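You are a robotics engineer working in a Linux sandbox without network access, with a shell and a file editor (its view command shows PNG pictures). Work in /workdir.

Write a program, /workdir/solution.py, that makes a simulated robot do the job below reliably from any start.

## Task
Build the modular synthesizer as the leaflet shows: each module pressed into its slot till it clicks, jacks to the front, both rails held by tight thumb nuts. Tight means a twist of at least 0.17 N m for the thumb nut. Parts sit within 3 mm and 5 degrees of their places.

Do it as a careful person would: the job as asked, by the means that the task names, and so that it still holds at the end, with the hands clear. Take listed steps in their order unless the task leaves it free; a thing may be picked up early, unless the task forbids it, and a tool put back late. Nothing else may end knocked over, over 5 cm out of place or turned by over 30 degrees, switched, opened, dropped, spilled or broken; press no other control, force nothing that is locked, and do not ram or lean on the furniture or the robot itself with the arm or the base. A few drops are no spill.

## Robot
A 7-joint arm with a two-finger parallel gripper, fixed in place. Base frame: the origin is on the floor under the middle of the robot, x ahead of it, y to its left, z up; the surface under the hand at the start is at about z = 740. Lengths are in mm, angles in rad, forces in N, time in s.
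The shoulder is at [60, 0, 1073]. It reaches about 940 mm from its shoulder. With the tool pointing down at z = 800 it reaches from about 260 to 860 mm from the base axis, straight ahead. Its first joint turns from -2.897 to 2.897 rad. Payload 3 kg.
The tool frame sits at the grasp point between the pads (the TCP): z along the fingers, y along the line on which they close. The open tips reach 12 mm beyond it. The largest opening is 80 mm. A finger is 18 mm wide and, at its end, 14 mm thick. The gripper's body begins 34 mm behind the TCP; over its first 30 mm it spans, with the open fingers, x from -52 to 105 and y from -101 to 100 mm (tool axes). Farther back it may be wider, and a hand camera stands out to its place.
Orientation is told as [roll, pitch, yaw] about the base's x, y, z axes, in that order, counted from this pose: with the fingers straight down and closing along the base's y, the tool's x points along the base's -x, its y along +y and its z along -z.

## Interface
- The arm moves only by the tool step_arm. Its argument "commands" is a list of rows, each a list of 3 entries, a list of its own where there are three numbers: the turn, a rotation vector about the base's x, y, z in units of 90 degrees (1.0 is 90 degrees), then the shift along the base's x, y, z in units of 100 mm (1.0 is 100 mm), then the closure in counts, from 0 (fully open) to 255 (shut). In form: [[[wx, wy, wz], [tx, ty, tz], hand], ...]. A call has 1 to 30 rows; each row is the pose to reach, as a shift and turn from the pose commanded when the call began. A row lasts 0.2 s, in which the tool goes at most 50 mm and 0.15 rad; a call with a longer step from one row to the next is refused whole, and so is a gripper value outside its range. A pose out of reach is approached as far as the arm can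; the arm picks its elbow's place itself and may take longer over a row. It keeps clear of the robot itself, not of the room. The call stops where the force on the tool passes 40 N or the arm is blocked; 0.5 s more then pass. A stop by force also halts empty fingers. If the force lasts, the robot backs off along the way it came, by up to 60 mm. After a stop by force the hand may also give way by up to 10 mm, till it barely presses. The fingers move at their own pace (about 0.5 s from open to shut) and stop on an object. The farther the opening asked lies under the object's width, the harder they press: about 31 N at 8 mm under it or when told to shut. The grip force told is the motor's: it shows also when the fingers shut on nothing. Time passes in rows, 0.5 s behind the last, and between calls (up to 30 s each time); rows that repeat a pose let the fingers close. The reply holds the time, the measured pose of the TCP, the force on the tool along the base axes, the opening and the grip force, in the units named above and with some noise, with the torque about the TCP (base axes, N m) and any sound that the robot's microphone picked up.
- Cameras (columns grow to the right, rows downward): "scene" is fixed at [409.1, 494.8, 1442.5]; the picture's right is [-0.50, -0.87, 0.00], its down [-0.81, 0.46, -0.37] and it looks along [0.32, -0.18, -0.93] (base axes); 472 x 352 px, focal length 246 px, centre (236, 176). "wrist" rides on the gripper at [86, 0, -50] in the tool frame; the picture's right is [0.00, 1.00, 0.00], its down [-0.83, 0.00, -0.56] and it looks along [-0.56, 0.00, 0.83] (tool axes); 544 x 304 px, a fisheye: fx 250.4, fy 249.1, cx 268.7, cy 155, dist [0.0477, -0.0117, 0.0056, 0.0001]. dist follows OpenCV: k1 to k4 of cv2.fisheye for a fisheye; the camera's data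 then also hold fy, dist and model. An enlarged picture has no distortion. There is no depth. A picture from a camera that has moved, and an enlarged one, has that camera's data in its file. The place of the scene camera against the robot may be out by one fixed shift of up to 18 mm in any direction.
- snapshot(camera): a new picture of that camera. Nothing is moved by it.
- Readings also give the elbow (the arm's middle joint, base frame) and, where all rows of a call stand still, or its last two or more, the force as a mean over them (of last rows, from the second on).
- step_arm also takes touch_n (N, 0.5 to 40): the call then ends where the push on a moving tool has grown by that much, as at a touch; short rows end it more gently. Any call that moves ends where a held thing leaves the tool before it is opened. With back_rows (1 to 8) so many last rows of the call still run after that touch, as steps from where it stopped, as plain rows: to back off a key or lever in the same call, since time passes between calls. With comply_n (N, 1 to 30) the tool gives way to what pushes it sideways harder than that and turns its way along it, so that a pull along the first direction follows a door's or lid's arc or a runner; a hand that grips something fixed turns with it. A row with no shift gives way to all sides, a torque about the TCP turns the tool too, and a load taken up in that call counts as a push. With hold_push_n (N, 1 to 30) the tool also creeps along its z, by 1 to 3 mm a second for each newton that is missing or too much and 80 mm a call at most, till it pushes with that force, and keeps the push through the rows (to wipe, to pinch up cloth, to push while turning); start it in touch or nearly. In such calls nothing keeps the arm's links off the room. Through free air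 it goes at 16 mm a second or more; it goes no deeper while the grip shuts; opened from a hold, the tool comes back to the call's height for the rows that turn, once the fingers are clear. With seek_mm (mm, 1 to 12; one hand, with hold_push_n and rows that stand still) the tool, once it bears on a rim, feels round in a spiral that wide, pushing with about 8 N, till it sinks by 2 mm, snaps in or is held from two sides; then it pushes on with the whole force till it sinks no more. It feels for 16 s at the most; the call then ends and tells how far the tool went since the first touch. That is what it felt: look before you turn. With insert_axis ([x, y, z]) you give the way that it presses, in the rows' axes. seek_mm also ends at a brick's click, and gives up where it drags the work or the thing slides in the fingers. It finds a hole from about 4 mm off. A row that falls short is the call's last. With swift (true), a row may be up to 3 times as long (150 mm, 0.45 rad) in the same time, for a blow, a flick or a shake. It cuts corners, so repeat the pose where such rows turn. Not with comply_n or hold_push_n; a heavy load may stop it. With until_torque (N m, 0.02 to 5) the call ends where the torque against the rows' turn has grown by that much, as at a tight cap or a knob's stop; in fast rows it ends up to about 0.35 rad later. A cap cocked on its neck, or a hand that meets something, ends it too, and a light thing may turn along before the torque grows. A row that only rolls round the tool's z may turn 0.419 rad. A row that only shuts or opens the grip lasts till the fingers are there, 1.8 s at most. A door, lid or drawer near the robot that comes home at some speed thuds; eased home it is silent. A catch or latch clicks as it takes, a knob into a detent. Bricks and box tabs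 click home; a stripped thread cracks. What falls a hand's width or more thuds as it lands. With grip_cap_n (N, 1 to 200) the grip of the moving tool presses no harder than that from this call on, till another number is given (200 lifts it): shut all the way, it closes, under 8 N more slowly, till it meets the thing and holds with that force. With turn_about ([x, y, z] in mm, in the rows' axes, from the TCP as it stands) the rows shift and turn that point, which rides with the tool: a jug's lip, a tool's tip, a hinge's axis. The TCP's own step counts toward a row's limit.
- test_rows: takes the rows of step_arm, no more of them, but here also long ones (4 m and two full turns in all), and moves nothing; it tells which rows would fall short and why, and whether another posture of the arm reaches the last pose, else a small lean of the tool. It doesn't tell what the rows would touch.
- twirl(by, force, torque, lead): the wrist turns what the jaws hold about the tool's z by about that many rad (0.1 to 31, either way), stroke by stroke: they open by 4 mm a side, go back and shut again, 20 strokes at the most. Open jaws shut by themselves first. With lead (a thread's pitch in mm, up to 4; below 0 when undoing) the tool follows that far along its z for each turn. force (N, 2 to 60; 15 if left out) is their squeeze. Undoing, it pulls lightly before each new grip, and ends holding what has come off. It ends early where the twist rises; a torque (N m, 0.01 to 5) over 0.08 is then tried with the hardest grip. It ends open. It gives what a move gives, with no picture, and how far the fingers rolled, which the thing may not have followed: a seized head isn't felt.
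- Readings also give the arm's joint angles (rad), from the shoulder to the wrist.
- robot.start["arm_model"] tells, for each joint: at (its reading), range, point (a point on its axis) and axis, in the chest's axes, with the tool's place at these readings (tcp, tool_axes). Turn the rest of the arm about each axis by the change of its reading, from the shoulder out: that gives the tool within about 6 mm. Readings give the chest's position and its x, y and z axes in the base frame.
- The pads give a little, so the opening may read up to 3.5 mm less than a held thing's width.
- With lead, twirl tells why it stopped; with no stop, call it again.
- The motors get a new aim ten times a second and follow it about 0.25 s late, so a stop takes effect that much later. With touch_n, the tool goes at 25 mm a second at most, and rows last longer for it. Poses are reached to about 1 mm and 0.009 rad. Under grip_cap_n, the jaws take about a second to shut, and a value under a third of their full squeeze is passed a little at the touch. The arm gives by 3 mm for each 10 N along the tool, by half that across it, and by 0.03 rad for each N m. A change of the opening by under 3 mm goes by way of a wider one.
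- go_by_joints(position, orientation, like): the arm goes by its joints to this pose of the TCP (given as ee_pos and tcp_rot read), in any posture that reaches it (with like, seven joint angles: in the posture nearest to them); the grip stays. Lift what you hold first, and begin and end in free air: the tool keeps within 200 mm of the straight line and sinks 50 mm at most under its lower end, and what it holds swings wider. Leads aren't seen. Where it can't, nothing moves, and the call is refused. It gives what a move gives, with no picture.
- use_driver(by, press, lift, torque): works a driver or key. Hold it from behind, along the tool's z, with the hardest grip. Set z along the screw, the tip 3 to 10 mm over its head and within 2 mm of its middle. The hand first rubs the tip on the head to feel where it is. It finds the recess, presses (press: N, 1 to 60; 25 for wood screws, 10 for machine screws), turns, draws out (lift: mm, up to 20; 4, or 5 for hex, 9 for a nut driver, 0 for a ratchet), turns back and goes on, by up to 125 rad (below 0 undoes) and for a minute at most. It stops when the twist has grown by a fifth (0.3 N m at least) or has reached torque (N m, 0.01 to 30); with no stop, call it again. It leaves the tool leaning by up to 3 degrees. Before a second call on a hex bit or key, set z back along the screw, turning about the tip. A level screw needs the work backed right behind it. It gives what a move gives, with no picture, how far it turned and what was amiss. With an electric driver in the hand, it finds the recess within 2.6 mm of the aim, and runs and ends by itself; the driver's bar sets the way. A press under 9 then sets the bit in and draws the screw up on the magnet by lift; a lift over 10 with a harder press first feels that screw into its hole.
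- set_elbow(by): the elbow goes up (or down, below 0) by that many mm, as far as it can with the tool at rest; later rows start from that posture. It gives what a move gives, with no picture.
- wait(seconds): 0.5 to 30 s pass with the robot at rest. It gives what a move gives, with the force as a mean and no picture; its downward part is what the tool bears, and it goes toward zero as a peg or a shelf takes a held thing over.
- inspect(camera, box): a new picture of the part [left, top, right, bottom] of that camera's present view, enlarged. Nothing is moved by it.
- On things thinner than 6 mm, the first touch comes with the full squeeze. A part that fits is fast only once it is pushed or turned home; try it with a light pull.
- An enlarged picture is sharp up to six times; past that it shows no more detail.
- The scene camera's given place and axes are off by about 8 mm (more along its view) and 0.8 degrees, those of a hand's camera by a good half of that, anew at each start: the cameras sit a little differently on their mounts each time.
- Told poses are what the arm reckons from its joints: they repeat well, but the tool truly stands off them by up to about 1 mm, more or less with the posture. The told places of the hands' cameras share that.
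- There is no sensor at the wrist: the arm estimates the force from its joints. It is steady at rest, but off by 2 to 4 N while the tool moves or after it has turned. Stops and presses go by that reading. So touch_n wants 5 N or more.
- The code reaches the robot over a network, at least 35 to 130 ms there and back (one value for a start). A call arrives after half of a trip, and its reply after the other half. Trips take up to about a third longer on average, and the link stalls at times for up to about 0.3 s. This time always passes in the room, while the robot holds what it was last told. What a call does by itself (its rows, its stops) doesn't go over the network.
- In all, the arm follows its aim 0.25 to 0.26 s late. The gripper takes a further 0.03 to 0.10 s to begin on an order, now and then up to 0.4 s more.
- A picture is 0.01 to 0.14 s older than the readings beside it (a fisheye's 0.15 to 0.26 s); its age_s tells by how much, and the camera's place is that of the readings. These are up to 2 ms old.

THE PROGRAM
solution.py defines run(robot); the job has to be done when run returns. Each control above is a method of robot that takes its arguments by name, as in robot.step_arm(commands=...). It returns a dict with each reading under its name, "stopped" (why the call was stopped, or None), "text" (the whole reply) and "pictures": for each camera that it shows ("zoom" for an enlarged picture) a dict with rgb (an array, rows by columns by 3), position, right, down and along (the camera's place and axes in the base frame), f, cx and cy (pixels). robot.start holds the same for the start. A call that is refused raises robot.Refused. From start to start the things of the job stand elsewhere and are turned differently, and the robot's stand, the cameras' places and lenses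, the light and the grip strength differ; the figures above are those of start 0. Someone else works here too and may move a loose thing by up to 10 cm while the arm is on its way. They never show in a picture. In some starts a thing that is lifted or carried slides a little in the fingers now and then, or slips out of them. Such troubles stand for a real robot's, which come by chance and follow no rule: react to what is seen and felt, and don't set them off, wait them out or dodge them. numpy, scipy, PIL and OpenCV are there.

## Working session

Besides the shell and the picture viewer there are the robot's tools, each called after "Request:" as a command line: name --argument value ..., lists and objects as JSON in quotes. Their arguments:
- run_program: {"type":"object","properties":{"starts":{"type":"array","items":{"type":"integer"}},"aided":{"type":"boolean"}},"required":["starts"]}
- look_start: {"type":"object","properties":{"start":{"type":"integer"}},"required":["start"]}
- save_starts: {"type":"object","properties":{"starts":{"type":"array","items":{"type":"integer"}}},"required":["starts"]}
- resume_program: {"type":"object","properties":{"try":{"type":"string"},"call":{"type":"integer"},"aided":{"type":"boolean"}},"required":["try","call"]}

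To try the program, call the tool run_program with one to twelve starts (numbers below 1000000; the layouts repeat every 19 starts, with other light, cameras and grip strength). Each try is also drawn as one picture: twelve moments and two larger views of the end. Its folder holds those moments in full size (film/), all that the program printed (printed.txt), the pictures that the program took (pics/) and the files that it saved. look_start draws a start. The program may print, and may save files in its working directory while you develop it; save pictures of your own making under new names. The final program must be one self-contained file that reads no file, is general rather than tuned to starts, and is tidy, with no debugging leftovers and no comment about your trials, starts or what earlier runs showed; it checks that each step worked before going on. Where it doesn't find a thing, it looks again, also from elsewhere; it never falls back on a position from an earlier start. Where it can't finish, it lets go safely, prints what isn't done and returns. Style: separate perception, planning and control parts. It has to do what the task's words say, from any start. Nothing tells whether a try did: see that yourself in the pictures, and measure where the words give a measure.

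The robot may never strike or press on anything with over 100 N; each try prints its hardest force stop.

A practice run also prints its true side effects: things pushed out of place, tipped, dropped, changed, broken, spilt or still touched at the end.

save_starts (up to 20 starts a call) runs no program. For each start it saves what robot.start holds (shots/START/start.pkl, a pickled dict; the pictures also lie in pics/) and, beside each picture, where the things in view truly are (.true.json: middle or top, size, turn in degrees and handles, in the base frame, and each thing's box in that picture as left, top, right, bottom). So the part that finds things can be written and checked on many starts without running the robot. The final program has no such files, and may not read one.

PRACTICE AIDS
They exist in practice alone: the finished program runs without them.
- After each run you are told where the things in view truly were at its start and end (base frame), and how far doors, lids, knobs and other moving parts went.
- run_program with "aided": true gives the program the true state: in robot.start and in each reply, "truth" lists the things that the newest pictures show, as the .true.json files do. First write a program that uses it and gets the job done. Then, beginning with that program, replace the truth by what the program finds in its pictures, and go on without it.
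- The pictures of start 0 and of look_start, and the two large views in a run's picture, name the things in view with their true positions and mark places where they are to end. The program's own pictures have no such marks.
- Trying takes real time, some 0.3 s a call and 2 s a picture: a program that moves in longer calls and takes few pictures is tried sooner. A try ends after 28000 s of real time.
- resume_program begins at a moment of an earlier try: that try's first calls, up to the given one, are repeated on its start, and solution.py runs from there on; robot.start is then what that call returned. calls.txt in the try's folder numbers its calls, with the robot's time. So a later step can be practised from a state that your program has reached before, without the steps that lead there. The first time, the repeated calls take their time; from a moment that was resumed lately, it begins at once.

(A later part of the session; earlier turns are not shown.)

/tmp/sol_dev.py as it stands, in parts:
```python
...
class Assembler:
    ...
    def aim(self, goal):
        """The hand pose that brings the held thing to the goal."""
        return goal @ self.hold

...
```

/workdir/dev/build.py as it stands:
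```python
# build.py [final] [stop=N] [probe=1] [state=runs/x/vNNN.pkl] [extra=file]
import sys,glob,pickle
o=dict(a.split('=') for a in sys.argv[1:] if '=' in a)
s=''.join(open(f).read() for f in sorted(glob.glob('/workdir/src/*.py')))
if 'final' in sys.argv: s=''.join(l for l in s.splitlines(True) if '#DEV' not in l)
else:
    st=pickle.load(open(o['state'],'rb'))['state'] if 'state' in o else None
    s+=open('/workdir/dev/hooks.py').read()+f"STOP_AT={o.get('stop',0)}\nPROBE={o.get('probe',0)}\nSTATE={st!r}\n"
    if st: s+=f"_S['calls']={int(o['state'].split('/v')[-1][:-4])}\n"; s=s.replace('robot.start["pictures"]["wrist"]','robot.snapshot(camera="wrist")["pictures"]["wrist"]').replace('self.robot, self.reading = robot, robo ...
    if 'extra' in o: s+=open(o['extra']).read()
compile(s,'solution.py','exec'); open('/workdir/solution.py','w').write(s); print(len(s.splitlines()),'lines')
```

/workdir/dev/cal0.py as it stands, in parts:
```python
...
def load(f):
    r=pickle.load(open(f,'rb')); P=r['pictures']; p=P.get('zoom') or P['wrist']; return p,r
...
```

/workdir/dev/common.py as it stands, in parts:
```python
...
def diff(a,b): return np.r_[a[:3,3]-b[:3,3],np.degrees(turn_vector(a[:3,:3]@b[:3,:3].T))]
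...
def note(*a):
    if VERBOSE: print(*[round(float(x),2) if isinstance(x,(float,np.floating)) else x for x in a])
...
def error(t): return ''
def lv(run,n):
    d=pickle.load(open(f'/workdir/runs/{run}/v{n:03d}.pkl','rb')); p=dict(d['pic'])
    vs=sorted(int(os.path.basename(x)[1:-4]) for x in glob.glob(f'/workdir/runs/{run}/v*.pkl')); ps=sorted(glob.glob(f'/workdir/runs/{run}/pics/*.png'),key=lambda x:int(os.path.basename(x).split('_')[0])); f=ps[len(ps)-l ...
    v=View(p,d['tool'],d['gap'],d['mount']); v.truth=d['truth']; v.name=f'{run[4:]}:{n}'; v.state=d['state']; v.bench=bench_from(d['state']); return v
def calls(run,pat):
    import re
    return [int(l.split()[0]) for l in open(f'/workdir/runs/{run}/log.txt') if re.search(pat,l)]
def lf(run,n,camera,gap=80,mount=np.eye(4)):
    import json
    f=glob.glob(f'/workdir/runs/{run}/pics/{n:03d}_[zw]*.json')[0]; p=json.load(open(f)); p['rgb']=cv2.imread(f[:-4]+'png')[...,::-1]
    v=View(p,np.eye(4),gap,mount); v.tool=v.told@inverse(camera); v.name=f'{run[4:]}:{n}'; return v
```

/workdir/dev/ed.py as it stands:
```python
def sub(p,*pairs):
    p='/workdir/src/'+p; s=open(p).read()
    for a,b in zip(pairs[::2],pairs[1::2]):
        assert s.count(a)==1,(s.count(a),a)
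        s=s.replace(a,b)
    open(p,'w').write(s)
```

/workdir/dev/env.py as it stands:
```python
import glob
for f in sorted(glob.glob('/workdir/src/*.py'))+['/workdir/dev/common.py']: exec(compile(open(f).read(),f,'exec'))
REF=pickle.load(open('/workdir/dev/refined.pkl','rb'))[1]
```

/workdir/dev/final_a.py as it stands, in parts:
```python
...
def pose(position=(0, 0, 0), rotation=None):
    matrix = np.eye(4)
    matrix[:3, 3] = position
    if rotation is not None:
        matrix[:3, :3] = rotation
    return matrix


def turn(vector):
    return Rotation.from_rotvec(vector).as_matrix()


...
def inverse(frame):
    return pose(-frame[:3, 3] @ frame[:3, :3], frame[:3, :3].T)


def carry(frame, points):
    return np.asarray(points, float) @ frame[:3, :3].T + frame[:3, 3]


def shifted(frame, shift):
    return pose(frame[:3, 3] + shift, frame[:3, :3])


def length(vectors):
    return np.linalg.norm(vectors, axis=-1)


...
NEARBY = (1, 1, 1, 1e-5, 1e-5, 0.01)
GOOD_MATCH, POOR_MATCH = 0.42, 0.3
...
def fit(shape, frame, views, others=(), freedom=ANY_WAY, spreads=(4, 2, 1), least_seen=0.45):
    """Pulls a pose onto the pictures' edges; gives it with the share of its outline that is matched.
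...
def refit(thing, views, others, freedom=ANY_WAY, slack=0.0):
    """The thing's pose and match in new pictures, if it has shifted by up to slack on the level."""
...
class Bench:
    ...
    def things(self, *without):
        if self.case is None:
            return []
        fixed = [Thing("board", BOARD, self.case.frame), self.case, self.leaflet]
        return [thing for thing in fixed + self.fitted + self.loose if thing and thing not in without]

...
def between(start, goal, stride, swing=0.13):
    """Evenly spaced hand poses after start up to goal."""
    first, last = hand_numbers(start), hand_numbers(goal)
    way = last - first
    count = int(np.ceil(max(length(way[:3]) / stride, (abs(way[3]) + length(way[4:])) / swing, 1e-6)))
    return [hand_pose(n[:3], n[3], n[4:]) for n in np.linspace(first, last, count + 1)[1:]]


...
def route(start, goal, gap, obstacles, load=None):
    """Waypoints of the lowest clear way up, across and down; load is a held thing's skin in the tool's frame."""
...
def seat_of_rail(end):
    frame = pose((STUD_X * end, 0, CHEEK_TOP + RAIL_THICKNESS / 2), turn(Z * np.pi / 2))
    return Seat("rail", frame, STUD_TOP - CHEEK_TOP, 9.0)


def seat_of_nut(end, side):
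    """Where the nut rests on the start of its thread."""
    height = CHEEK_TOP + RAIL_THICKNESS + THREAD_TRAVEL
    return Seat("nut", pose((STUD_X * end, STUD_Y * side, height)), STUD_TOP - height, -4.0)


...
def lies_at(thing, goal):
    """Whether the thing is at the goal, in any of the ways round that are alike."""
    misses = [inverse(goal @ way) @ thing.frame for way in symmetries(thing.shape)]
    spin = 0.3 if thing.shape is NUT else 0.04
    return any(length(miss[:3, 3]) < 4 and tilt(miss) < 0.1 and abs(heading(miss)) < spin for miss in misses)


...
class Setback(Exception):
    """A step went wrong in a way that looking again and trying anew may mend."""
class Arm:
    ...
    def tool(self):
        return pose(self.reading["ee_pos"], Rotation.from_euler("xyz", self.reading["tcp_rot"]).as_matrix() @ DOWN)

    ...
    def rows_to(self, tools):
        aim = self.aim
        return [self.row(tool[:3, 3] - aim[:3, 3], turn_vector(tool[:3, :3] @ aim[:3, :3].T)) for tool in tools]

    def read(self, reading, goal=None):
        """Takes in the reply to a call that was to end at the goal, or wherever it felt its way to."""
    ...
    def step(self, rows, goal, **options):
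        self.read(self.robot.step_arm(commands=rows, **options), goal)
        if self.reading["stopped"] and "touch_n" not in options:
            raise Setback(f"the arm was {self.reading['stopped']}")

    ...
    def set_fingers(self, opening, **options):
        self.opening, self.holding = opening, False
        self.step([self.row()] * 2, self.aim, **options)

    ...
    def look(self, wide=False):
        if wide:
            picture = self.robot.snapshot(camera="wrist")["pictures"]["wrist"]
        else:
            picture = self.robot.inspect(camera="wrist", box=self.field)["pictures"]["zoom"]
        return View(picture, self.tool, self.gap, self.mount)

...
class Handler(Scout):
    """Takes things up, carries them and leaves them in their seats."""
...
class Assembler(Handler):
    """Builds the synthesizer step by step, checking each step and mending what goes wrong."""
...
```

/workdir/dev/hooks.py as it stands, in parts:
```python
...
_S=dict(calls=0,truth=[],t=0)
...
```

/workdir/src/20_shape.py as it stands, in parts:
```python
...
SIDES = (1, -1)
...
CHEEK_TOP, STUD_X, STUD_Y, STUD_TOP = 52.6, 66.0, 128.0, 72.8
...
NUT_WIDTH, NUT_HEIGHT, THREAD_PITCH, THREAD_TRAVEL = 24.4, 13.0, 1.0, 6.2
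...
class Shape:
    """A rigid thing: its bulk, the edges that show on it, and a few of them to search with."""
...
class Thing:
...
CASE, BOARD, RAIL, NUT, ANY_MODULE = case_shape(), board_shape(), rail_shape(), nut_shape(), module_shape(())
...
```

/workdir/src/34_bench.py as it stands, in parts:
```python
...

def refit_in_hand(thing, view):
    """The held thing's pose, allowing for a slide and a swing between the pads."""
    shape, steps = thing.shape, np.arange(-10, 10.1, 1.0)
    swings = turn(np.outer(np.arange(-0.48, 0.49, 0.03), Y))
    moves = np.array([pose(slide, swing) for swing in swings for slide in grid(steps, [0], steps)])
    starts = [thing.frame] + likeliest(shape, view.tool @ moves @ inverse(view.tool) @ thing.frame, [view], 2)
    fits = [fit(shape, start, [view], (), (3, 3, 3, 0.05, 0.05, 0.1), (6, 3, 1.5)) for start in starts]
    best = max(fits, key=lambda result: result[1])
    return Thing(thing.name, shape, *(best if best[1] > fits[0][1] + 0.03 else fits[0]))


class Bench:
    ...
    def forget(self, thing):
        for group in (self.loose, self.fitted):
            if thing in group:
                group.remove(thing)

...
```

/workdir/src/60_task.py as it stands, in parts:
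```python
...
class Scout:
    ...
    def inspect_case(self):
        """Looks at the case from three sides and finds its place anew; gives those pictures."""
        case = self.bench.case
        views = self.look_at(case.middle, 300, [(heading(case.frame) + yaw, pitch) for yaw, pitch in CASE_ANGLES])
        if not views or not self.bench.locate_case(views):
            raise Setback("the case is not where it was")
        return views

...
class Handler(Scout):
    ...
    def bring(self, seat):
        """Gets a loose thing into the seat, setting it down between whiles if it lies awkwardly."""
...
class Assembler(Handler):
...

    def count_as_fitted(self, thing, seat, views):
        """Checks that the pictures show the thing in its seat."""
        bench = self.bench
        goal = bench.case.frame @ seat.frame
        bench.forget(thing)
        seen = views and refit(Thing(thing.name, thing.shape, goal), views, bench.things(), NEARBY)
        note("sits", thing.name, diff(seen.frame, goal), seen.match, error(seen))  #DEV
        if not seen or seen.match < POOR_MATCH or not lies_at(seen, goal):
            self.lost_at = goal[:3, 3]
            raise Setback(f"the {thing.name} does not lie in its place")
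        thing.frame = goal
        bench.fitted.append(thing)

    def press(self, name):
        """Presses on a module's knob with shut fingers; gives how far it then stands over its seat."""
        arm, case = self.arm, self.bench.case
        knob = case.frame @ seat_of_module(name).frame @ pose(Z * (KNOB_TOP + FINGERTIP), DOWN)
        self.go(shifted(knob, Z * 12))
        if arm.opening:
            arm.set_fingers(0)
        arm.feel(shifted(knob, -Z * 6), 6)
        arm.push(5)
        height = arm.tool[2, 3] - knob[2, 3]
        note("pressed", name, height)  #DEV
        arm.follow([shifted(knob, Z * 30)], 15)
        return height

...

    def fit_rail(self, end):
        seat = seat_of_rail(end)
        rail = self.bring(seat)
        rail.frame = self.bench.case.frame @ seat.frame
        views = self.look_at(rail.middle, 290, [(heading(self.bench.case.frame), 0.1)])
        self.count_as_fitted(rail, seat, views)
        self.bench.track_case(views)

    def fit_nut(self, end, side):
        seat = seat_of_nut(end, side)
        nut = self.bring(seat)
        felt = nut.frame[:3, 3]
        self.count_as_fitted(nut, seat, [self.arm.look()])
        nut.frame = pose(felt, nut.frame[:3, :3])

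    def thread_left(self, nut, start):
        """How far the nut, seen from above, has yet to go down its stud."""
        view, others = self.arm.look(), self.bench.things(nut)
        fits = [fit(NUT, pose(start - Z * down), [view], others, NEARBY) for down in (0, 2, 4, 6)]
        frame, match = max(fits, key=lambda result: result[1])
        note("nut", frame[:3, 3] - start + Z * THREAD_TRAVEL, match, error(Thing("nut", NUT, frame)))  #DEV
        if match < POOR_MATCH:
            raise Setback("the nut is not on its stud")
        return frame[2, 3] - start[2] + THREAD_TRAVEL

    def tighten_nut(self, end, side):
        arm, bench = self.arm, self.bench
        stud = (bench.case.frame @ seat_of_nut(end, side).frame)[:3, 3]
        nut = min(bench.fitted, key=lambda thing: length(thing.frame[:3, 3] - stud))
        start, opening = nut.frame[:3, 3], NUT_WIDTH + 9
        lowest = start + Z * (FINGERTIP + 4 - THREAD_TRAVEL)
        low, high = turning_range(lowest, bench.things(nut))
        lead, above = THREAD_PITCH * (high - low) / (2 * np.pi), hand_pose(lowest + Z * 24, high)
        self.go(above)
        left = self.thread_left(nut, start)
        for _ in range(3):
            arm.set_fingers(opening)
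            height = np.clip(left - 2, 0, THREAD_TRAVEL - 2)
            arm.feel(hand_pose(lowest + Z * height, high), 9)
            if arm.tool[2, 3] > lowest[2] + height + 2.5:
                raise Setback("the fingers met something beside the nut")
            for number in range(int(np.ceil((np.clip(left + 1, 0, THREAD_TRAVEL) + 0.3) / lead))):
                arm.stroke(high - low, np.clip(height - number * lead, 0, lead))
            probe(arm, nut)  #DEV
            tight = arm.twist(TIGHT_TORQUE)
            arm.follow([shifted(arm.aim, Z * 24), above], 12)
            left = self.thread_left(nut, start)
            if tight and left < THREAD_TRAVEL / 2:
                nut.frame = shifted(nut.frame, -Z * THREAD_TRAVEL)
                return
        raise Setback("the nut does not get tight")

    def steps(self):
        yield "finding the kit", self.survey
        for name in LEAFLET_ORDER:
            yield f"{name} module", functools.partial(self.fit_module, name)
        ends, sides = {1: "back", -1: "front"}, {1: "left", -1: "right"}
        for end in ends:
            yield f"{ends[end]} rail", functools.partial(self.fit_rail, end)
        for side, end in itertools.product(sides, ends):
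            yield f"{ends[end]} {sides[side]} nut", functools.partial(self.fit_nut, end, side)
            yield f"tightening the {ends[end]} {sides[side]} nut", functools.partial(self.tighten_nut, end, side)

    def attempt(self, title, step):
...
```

```bash
cd /workdir && cat > /tmp/t.py <<'EOF'
exec(open('/workdir/dev/env.py').read())
def test(v,b,name):
    end=1 if not any(t.name=='rail' for t in b.fitted) else -1
    goal=b.case.frame@seat_of_rail(end).frame
    others=[t for t in b.things() if not(t.name=='rail' and length(t.middle-goal[:3,3])<25)]
    out=[]
    for st in [np.eye(4)]+[pose(Z*10,turn(Y*.08*e)) for e in SIDES]+[pose(Z*20)]:
        s=refit(Thing('rail',RAIL,goal@st),[v],others,(3,3,3,1e-5,.02,.02)[:3]+(.02,1e-5,.02)); out.append((s.match,diff(s.frame,goal)))
    n=refit(Thing('rail',RAIL,goal),[v],others,NEARBY)
    ends=[fit(Shape(RAIL.solids,RAIL.edges[RAIL.edges[:,0]*e>100]),n.frame,[v],others,(.01,)*3+(1e-5,)*3,(1,),.1)[1] for e in SIDES]
    print(name,'near %.2f'%n.match,np.array(ends),np.array([o[0] for o in out]),max(out,key=lambda o:o[0])[1])
for R in sorted(glob.glob('runs/02[458]_*')):
    R=R[5:]
    for n in calls(R,'sits rail'):
        v=lv(R,n); test(v,v.bench,v.name)
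v0=lv('028_start111',215); cam=inverse(v0.tool)@v0.told
test(lf('027_start111',272,cam,80,inverse(v0.told)@v0.frame),v0.bench,'BAD')
EOF
python3 /tmp/t.py
```

```text
start100:185 near 0.62 [0.54 0.74] [0.62 0.56 0.58 0.53] [-0.11  0.39  0.91  0.04 -0.    0.22]
start100:223 near 0.66 [0.69 0.62] [0.67 0.56 0.56 0.45] [-0.3   0.73 -0.59  0.3  -0.    0.21]
start101:186 near 0.56 [0.51 0.65] [0.56 0.5  0.54 0.45] [-0.63  0.02  1.    0.01 -0.    0.24]
start101:205 near 0.59 [0.64 0.57] [0.58 0.53 0.52 0.45] [-0.45  0.37 -0.13  0.13 -0.    0.12]
start102:198 near 0.66 [0.57 0.74] [0.67 0.59 0.59 0.5 ] [ 1.08 -1.61 -0.1  -0.15 -0.   -0.04]
start102:217 near 0.72 [0.71 0.63] [0.72 0.63 0.62 0.51] [-0.16 -1.14 -0.07 -0.02  0.   -0.26]
start103:185 near 0.65 [0.59 0.72] [0.64 0.57 0.58 0.47] [-0.39 -0.26  0.14  0.03 -0.    0.16]
start103:204 near 0.75 [0.73 0.7 ] [0.76 0.64 0.64 0.51] [-0.78 -0.52 -0.64  0.12  0.   -0.01]
start104:185 near 0.69 [0.62 0.8 ] [0.69 0.56 0.6  0.48] [-0.13 -0.25 -0.61 -0.08 -0.    0.15]
start104:204 near 0.79 [0.72 0.73] [0.8  0.66 0.68 0.53] [ 0.31  0.59 -0.86  0.15  0.    0.01]
start97:185 near 0.58 [0.57 0.68] [0.58 0.53 0.55 0.46] [ 0.06 -0.53  0.54  0.04 -0.    0.15]
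start97:204 near 0.57 [0.63 0.61] [0.56 0.51 0.5  0.43] [-0.29 -0.55 -0.03  0.02 -0.    0.03]
start98:193 near 0.69 [0.64 0.7 ] [0.68 0.59 0.61 0.49] [ 0.01 -0.48 -0.4  -0.05 -0.    0.33]
start99:197 near 0.61 [0.54 0.73] [0.62 0.55 0.57 0.48] [-0.1  -0.36  0.28 -0.05 -0.    0.16]
start99:216 near 0.67 [0.66 0.69] [0.66 0.57 0.59 0.46] [ 0.19 -0.67 -0.15  0.03 -0.    0.12]
start105:220 near 0.63 [0.6 0.7] [0.64 0.56 0.57 0.26] [-0.3   0.5   0.58  0.04  0.    0.  ]
start105:240 near 0.69 [0.65 0.66] [0.68 0.6  0.6  0.5 ] [-0.2   0.6   0.08  0.19 -0.    0.05]
start106:191 near 0.62 [0.59 0.72] [0.62 0.55 0.58 0.49] [ 0.05 -0.1  -0.02  0.12 -0.    0.04]
start106:211 near 0.64 [0.7  0.63] [0.64 0.57 0.55 0.45] [-0.42 -0.37  0.37  0.08 -0.    0.09]
start107:200 near 0.59 [0.54 0.71] [0.6  0.53 0.57 0.46] [-0.23 -0.61 -0.04  0.06 -0.    0.12]
start107:220 near 0.63 [0.61 0.61] [0.63 0.57 0.54 0.46] [-0.57 -0.33  0.06  0.11 -0.    0.02]
start108:203 near 0.64 [0.56 0.71] [0.64 0.56 0.58 0.32] [-0.76 -0.08 -0.22  0.05 -0.    0.15]
start108:223 near 0.77 [0.76 0.68] [0.77 0.67 0.67 0.55] [-0.85 -0.36 -0.44  0.12  0.    0.07]
start109:191 near 0.64 [0.61 0.72] [0.65 0.58 0.57 0.48] [ 0.04 -0.42  0.   -0.08 -0.    0.12]
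start109:211 near 0.70 [0.66 0.69] [0.7  0.6  0.58 0.48] [ 0.52 -0.4  -0.41  0.05 -0.   -0.03]
start110:261 near 0.65 [0.66 0.68] [0.65 0.58 0.6  0.49] [ 0.22 -1.18 -0.09  0.03 -0.    0.16]
start110:281 near 0.60 [0.67 0.63] [0.6  0.53 0.54 0.43] [ 0.64 -0.03 -0.22  0.17  0.    0.07]
start97:268 near 0.60 [0.58 0.65] [0.6  0.54 0.57 0.47] [ 0.3  -1.28  0.82 -0.04 -0.    0.04]
start97:288 near 0.60 [0.65 0.59] [0.61 0.56 0.54 0.44] [ 0.08 -0.57  0.09  0.1  -0.    0.03]
start98:210 near 0.66 [0.69 0.73] [0.66 0.57 0.57 0.47] [-0.68 -0.85 -0.33 -0.1   0.   -0.06]
start98:230 near 0.77 [0.75 0.7 ] [0.77 0.65 0.68 0.54] [-0.04  0.09 -0.36  0.14 -0.    0.1 ]
start111:215 near 0.65 [0.57 0.7 ] [0.65 0.57 0.59 0.48] [ 0.35 -0.41 -0.69 -0.04  0.    0.12]
start111:235 near 0.72 [0.71 0.64] [0.72 0.62 0.6  0.49] [ 0.09 -0.06 -0.36  0.06 -0.    0.04]
BAD near 0.62 [0.4  0.65] [0.64 0.58 0.79 0.7 ] [-1.17 -0.71 10.03  4.41  0.    0.28]
```

```bash
cd /workdir && for f in runs/0[12]*/log.txt; do if grep -q 'left the tool\|slipped' $f; then echo $f; grep -B3 -m2 'SETBACK the part has slipped' $f | sed 's/  */ /g' | cut -c1-200; fi; done; cat runs/02[0-7]*/printed.txt | sed 's/.*: //' | sort | uniq -c | sort -rn | head -30
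```

```text
runs/022_start60/log.txt
80 t107 . [579.4, 525.5, 813.9] [-0.007, -0.005, -0.005] F [-0.1, -1.5, 0.4] Tz 0.14 g 34.0 0.1
81 t108 . [579.3, 525.5, 813.8] [-0.007, -0.005, -0.005] F [-0.48, -1.57, 0.49] Tz 0.14 g 19.4 25.5
82 t111 . [606.8, 403.8, 897.3] [-0.007, -0.009, -0.009] F [1.1, -3.2, 1.8] Tz -0.03 g 0.0 19.0 heard: thud stopped in row 12: the held thing left the tool; the commanded pose is now the measured one
82 t111 SETBACK the part has slipped out of the fingers
--
736 t783 . [685.9, 7.4, 768.5] [-0.002, 0.002, -0.004] F [-2.1, 0.6, 0.4] Tz -0.06 g 37.8 0.0
737 t784 . [685.6, 7.5, 767.8] [-0.002, 0.002, -0.004] F [-1.34, 0.85, 0.33] Tz -0.03 g 24.0 24.7
738 t787 . [650.6, 45.4, 850.2] [-0.002, -0.002, -0.004] F [-1.5, 0.5, -0.8] Tz -0.1 g 0.0 19.9 stopped in row 9: the held thing left the tool; the commanded pose is now the measured one
738 t787 SETBACK the part has slipped out of the fingers
runs/022_start62/log.txt
79 t104 . [630.7, 175.6, 813.6] [0.002, 0.002, 0.0] F [-1.2, -1.2, 0.9] Tz 0.03 g 34.0 0.0
80 t105 . [630.7, 175.7, 813.6] [0.004, 0.002, 0.0] F [-1.34, -1.08, 0.5] Tz 0.05 g 19.6 30.2
81 t107 . [639.0, 137.6, 896.6] [0.0, 0.0, -0.005] F [0.2, -3.1, -0.2] Tz 0.17 g 0.0 23.0 stopped in row 8: the held thing left the tool; the commanded pose is now the measured one
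81 t107 SETBACK the part has slipped out of the fingers
runs/024_start101/log.txt
runs/024_start98/log.txt
201 t274 . [457.5, 260.6, 774.9] [0.002, -0.002, 1.573] F [0.0, 0.5, 0.4] Tz 0.16 g 29.6 0.1
202 t275 . [457.5, 260.5, 775.0] [0.002, 0.0, 1.573] F [-0.26, 0.04, 0.34] Tz 0.02 g 15.4 44.3
203 t277 . [486.4, 260.0, 848.1] [0.004, 0.0, 1.571] F [0.5, -1.0, -2.0] Tz 0.14 g 0.0 33.9 stopped in row 7: the held thing left the tool; the commanded pose is now the measured one
203 t277 SETBACK the part has slipped out of the fingers
runs/025_start105/log.txt
192 t261 . [555.6, 161.4, 774.8] [0.002, -0.003, 1.567] F [-0.05, -0.52, -0.01] Tz 0.02 g 15.6 22.1
193 t262 . [555.5, 161.4, 784.9] [0.002, -0.005, 1.567] F [1.5, 0.3, -2.0] Tz -0.06 g 15.6 21.9
194 t265 . [599.4, 159.4, 847.5] [0.009, -0.004, 1.567] F [0.9, -1.4, -1.3] Tz 0.04 g 0.0 17.0 stopped in row 8: the held thing left the tool; the commanded pose is now the measured one
194 t265 SETBACK the part has slipped out of the fingers
runs/025_start110/log.txt
105 t146 . [631.0, 310.3, 814.8] [0.0, 0.001, 0.0] F [-0.81, -0.62, -0.09] Tz 0.03 g 19.5 32.1
106 t147 . [630.8, 309.6, 824.7] [-0.002, 0.001, -0.002] F [1.4, 0.6, -1.1] Tz 0.02 g 19.5 32.5
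107 t150 . [639.9, 273.4, 897.7] [-0.002, 0.0, -0.005] F [1.4, -0.7, -0.1] Tz -0.02 g 0.0 24.5 stopped in row 7: the held thing left the tool; the commanded pose is now the measured one
107 t150 SETBACK the part has slipped out of the fingers
runs/025_start98/log.txt
80 t111 . [579.8, 525.4, 813.6] [0.003, 0.002, -0.003] F [0.25, 0.1, 0.59] Tz 0.21 g 19.4 44.4
81 t112 . [580.5, 526.0, 823.1] [0.003, 0.002, -0.003] F [-1.3, 0.2, -2.3] Tz -0.37 g 19.4 43.4
82 t115 . [590.5, 483.3, 897.6] [0.003, 0.0, -0.005] F [0.9, -1.0, 1.1] Tz -0.36 g 0.0 34.3 stopped in row 8: the held thing left the tool; the commanded pose is now the measured one
82 t115 SETBACK the part has slipped out of the fingers
     21 the hand cannot get at the nut
     21 The synthesizer is built.
     11 the nut has been moved
      7 the part has slipped out of the fingers
      7 the hand cannot get at the rail
      6 the force on the tool changed by as much as was asked; the commanded pose now lies on the ro']
      5 pop']
      4 it sank and bears again, or is held from two sides; the commanded pose is now the measured o']
      3 the nut does not lie in its place
      3 the force on the tool passed its limit at 40 N (the readings are from after the stop); the commanded pose is now the measured one
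      3 the fingers met something beside the rail
      3 back left nut, tightening the back left nut, front left nut, tightening the front left nut, back right nut, tightening the back right nut, front right nut, tightening the front right nut
      3    TRUTH ['filter module', [731.0, -20.0, 794.0], -90.0, 0, [762.0, 826.0]]
      2 the noise has been moved
      2 the filter has been moved
      2 the envelope has been moved
      2 == trial (3, 0)
      1 up 380.9 [725.7, -18.5, 864.7] [-0.005, 0.023, -0.021] F [0.5, 0.2, -1.4] T [-0.01, 0.05, 0.0] gap 19.6 37.0 []
      1 up 294.9 [698.3, 260.8, 824.1] [0.0, -0.014, 1.569] F [-1.1, -1.3, -1.5] T [0.05, -0.09, -0.09] gap 15.7 25.1 []
      1 up 291.1 [698.2, 260.4, 824.3] [0.0, -0.016, 1.569] F [0.2, 0.1, -2.3] T [-0.05, 0.05, 0.0] gap 15.7 24.7 []
      1 up 280.0 [698.3, 260.3, 828.2] [0.0, -0.016, 1.569] F [-1.5, 0.4, -1.5] T [-0.1, -0.19, -0.06] gap 15.7 25.3 []
      1 the rail has been moved
      1 the output has been moved
      1 the noise does not go into its place
      1 the hand met something on its way
      1 the force on the tool passed its limit at 43 N (the readings are from after the stop); the commanded pose is now the measured one
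      1 the force on the tool passed its limit at 42 N (the readings are from after the stop); the commanded pose is now the measured one
      1 snap, pop']
      1 snap']
      1 open high 281.1 [698.4, 260.3, 828.4] [0.0, -0.016, 1.569] F [-1.65, -0.05, -0.52] T [-0.02, -0.21, -0.06] gap 20.5 0.1 []
```

```bash
cd /workdir && cat > /tmp/t.py <<'EOF'
exec(open('/workdir/dev/env.py').read())
for R in sorted(glob.glob('runs/02[2-5]_*')):
    R=R[5:]; ns=sorted(int(os.path.basename(x)[1:-4]) for x in glob.glob(f'runs/{R}/v*.pkl'))
    for n in calls(R,'SETBACK the part has slipped'):
        L=[l for l in open(f'runs/{R}/log.txt') if ' take ' in l and int(l.split()[0])<n][-1]; key={'nut':'thumb','rail':'clamp'}.get(L.split()[3],L.split()[3])
        print(R,L.strip()[:80])
        for k in [m for m in ns if m>n][:1]:
            print('   ',[(t['centre'],t['yaw'],t['tilt']) for t in pickle.load(open(f'runs/{R}/v{k:03d}.pkl','rb'))['truth'] if t['name'].startswith(key)])
EOF
python3 /tmp/t.py
```

```text
022_start60 76 t101 take filter [580.01 525.58 814.2    0.     0.     0.  ] 34.0 0.0
    [([586.0, 500.0, 786.0], -90.0, 0)]
022_start60 732 t778 take nut [685.58   7.13 768.21  -0.    -0.     0.  ] 38.4 0.0
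    [([566.0, 388.0, 821.0], 127.0, 0), ([698.0, 388.0, 821.0], -114.0, 0), ([698.0, 132.0, 821.0], -113.0, 0), ([686.0, 7.0, 760.0], 148.0, 0)]
022_start62 75 t98 take filter [630.84 175.78 813.89   0.     0.     0.  ] 34.0 0.0
    [([630.0, 223.0, 772.0], -90.0, 86)]Traceback (most recent call last):
  File "/tmp/t.py", line 4, in <module>
    for n in calls(R,'SETBACK the part has slipped'):
             ~~~~~^^^^^^^^^^^^^^^^^^^^^^^^^^^^^^^^^^
  File "/workdir/dev/common.py", line 37, in calls
    return [int(l.split()[0]) for l in open(f'/workdir/runs/{run}/log.txt') if re.search(pat,l)]
                                       ~~~~^^^^^^^^^^^^^^^^^^^^^^^^^^^^^^^^
FileNotFoundError: [Errno 2] No such file or directory: '/workdir/runs/023_start60/log.txt'
```

```bash
cd /workdir && sed -i 's/02\[2-5\]/02[45]/' /tmp/t.py && python3 /tmp/t.py
```

```text
024_start98 197 t266 take rail [457.59 260.31 774.97   1.57  -0.     0.  ] 30.0 0.0
    [([698.0, 260.0, 811.0], -90.0, 0), ([457.0, 260.0, 766.0], -90.0, 0)]
025_start105 187 t252 take rail [555.55 160.82 774.95   1.57  -0.     0.  ] 30.0 0.0
    [([553.0, 160.0, 766.0], -90.0, 0), ([508.0, 160.0, 766.0], -90.0, 0)]
025_start110 100 t139 take envelope [631.24 309.97 815.02  -0.     0.    -0.  ] 34.0 0.0
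    [([631.0, 358.0, 772.0], -88.0, 86)]
025_start98 75 t104 take filter [580.11 525.46 813.24   0.     0.     0.  ] 34.0 0.0
    [([580.0, 531.0, 786.0], -90.0, 0)]
```

```bash
cd /workdir && python3 - <<'EOF'
exec(open('/workdir/dev/ed.py').read())
sub('34_bench.py','''def refit_in_hand(thing, view):''','''def refit_in_seat(thing, views, others):
    """The thing as it lies in its seat; a rail may also show to have caught on top of a stud."""
    seated = refit(thing, views, others, NEARBY)
    rise = STUD_TOP - CHEEK_TOP
    snags = [pose(Z * rise / 2, turn(Y * end * rise / 2 / STUD_Y)) for end in SIDES] + [pose(Z * rise)]
    caught = [Thing(thing.name, RAIL, *fit(RAIL, thing.frame @ snag, views, others)) for snag in snags if thing.shape is RAIL]
    note("sits", thing.name, diff(seated.frame, thing.frame), seated.match, np.array([c.match for c in caught]), error(seated))  #DEV
    return max([seated, *caught], key=lambda candidate: candidate.match + 0.04 * (candidate is seated))


def refit_in_hand(thing, view):''')
s=open('/workdir/src/60_task.py').read()
a=s.index('    def count_as_fitted'); b=s.index('    def press(self')
s=s[:a]+'''    def sits_right(self, thing, views):
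        """Whether the pictures show the thing where it is taken to be."""
        seen = views and refit_in_seat(thing, views, self.bench.things(thing))
        return bool(seen) and seen.match > POOR_MATCH and lies_at(seen, thing.frame)

    def count_as_fitted(self, thing, seat, views):
        """Checks that the pictures show the thing in its seat."""
        thing.frame = self.bench.case.frame @ seat.frame
        self.bench.forget(thing)
        if not self.sits_right(thing, views):
            self.lost_at = thing.middle
            raise Setback(f"the {thing.name} does not lie in its place")
        self.bench.fitted.append(thing)

'''+s[b:]
a=s.index('    def fit_rail'); b=s.index('        start, opening = nut.frame')
s=s[:a]+'''    def fit_rail(self, end):
        seat = seat_of_rail(end)
        rail = self.bring(seat)
        rail.frame = self.bench.case.frame @ seat.frame
        self.count_as_fitted(rail, seat, self.inspect_case())

    def fit_nut(self, end, side):
        seat = seat_of_nut(end, side)
        stud = (self.bench.case.frame @ seat.frame)[:3, 3]
        nut = next((thing for thing in self.bench.fitted if length(thing.middle - stud) < NUT_WIDTH), None)
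        if nut is None:
            nut = self.bring(seat)
            felt = nut.frame[:3, 3]
            self.count_as_fitted(nut, seat, [self.arm.look()])
            nut.frame = pose(felt, nut.frame[:3, :3])
        self.tighten(nut)

    def thread_left(self, nut):
        """How far the nut, seen from above, has yet to go down its stud."""
        view, others = self.arm.look(), self.bench.things(nut)
        fits = [fit(NUT, shifted(nut.frame, -Z * down), [view], others, NEARBY) for down in (0, 2, 4, 6)]
        frame, match = max(fits, key=lambda result: result[1])
        note("nut", frame[:3, 3] - nut.frame[:3, 3] + Z * THREAD_TRAVEL, match, error(Thing("nut", NUT, frame)))  #DEV
        if match < POOR_MATCH:
            self.bench.forget(nut)
            self.lost_at = nut.middle
            raise Setback("the nut is not on its stud")
        return frame[2, 3] - nut.frame[2, 3] + THREAD_TRAVEL

    def tighten(self, nut):
        """Spins the nut down its stud in long strokes, then tries it with the torque."""
        arm, bench = self.arm, self.bench
'''+s[b:]
s=s.replace('self.thread_left(nut, start)','self.thread_left(nut)')
s=s.replace('''            yield f"tightening the {ends[end]} {sides[side]} nut", functools.partial(self.tighten_nut, end, side)
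''','''        yield "final check", self.check_all
''')
s=s.replace('''    def steps(self):''','''    def check_all(self):
        views = self.inspect_case()
        for thing in self.bench.fitted:
            if not self.sits_right(thing, views):
                raise Setback(f"the {thing.name} is not seen in its place")

    def steps(self):''')
open('/workdir/src/60_task.py','w').write(s)
EOF
grep -h ' nut \[' runs/025*/log.txt | grep -v 'confirm\|held\|sits\|found\|take\|gone' | sed 's/  */ /g' | cut -c1-100 | awk 'NR%2==0' | head -40
```

```text
279 t445 nut [ 0.85 -0.11 0.05] 0.7 | err [0.75 0.6 0.97] yaw -113.0 tilt 0
320 t567 nut [0.42 0.56 0.6 ] 0.7 | err [0.06 0.71 0.84] yaw -106.0 tilt 0
361 t689 nut [ 0.86 -0.77 0.76] 0.67 | err [ 0.94 -0.33 1.24] yaw -114.0 tilt 0
401 t810 nut [ 0.2 -0.36 1.62] 0.7 | err [ 0.5 -0.13 1.13] yaw 33.0 tilt 0
247 t342 nut [0.7 0.73 6.96] 0.74 | err [1.76 0.72 0.88] yaw -120.0 tilt 0
288 t465 nut [ 1.35 -0.09 6.24] 0.72 | err [0.81 0.64 0.46] yaw -90.0 tilt 0
328 t586 nut [-0.31 -1.1 6.15] 0.67 | err [1.13 1.44 0.43] yaw 132.0 tilt 0
369 t712 nut [1.47 0.78 6.26] 0.75 | err [1.34 0.33 0.68] yaw -89.0 tilt 0
239 t359 nut [-0.19 0.59 6.92] 0.74 | err [-0.3 0.77 0.98] yaw 177.0 tilt 0
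281 t486 nut [0.29 0.86 6.27] 0.75 | err [-0.35 0.25 0.78] yaw -87.0 tilt 0
321 t606 nut [-0.24 0.88 7.33] 0.65 | err [-0.21 0.16 0.66] yaw -104.0 tilt 0
361 t728 nut [-0.17 0.45 6.48] 0.75 | err [-0.09 0.01 1. ] yaw -89.0 tilt 0
242 t329 nut [-0.88 -0.67 7.08] 0.74 | err [-1.15 0.47 2.04] yaw 4.0 tilt 0
283 t454 nut [-0.84 -0.81 6.84] 0.74 | err [-0.45 -0.12 1.98] yaw 43.0 tilt 0
324 t574 nut [-0.79 -0.61 7.01] 0.71 | err [-0.94 0.24 1.41] yaw -90.0 tilt 0
365 t698 nut [-0.43 -0.38 6.76] 0.77 | err [-0.98 0.79 1.38] yaw -89.0 tilt 0
239 t319 nut [0.94 0.41 6.82] 0.73 | err [0.12 0.72 0.19] yaw -90.0 tilt 0
280 t445 nut [0.72 0.86 6.86] 0.72 | err [-0.1 0.72 0.39] yaw 156.0 tilt 0
321 t566 nut [0.64 0.57 7.03] 0.69 | err [-0.43 -0.16 0.57] yaw -90.0 tilt 0
362 t690 nut [1.12 0.11 6.24] 0.76 | err [0.38 0.46 0.48] yaw -90.0 tilt 0
300 t459 nut [-0.5 -0.28 6.57] 0.74 | err [ 0.47 -0.63 1.34] yaw -54.0 tilt 0
341 t582 nut [0.4 0.1 6.48] 0.77 | err [0.14 0.4 0.98] yaw -28.0 tilt 0
382 t702 nut [-0.14 0.17 6.94] 0.72 | err [0.03 0.03 0.99] yaw -90.0 tilt 0
423 t825 nut [0.11 0.07 6.3 ] 0.78 | err [0.15 0.09 1.26] yaw -89.0 tilt 0
325 t472 nut [ 1.65 -1.03 5.28] 0.7 | err [ 0.88 0.09 -0.45] yaw -91.0 tilt 0
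366 t592 nut [0.96 0.88 6.62] 0.73 | err [ 1.64 0.12 -0.12] yaw 72.0 tilt 0
407 t708 nut [ 0.79 -0. 6.22] 0.68 | err [ 1.38 0.13 -0.15] yaw -90.0 tilt 0
436 t834 nut [ 1.42 -1.79 0.55] 0.65 | err [ 1.01 -0.66 0.18] yaw -119.0 tilt 0
476 t947 nut [ 0.65 -0.39 0.14] 0.73 | err [ 1.35 -0.54 0.02] yaw -115.0 tilt 0
258 t339 nut [-0.36 -0.64 6.8 ] 0.74 | err [-0.86 -0.65 0.38] yaw -90.0 tilt 0
299 t467 nut [-0.13 -0.29 6.46] 0.74 | err [-0.46 -0.72 0.22] yaw 161.0 tilt 0
339 t588 nut [ 0.18 -0.51 6.31] 0.68 | err [-0.5 -0.49 0.25] yaw -90.0 tilt 0
392 t725 nut [-0.36 -0.15 6.54] 0.76 | err [-1.03 -1.12 0.21] yaw 127.0 tilt 0
```

```bash
cd /workdir && cat > dev/drop.py <<'EOF'

# drops parts on purpose, to practise the recovery
DROP=dict(module=0.6,rail=0.7,nut=0.9); QUICK=True
_rng=np.random.default_rng(); _go=Handler.go; _dropped=[]
def _go_drop(self,goal,load=None):
    arm=self.arm
    if load is not None and length(goal[:2,3]-arm.aim[:2,3])>60 and _dropped.count(_S['left'])<1:
        _dropped.append(_S['left'])
        if _rng.random()<DROP.get(self.held.name,DROP['module']):
            wp=route(arm.aim,goal,arm.gap,self.bench.things(),load)
            legs=[(a,b) for a,b in zip([arm.aim]+wp,wp) if not np.allclose(a,b)]
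            tools=[t for a,b in legs for t in between(a,b,25)+[b]]
            k=min(int(_rng.integers(5,12)),len(tools)-1); tools=(tools+tools[-1:]*2)[:k+2]
            rows=arm.rows_to(tools)
            for r in rows[k:]: r[2]=round(255*(1-(arm.gap+10)/80))
            arm.step(rows,tools[-1]); arm.set_fingers(0)
            arm.look(wide=True); key={'nut':'thumb','rail':'clamp'}.get(self.held.name,self.held.name)
            x=min([t for t in _S['truth'] if t['name'].startswith(key) and not any(length(o.middle-t['centre'])<6 for o in self.bench.loose+self.bench.fitted)],key=lambda t:length(t['centre']-arm.tool[:3,3]),default=None)
            msg=f"DROP {self.held.name} call {_S['calls']} row {k} -> "+('?' if x is None else f"{carry(inverse(self.bench.case.frame),x['centre']).round()} yaw {x['yaw']} tilt {x['tilt']}")
            print(msg); note(msg)
            raise Setback("dropped")
    return _go(self,goal,load)
Handler.go=_go_drop
if QUICK: Assembler.tighten=lambda self,nut:None
EOF
python3 dev/build.py extra=dev/drop.py
```

```text
1766 lines
```

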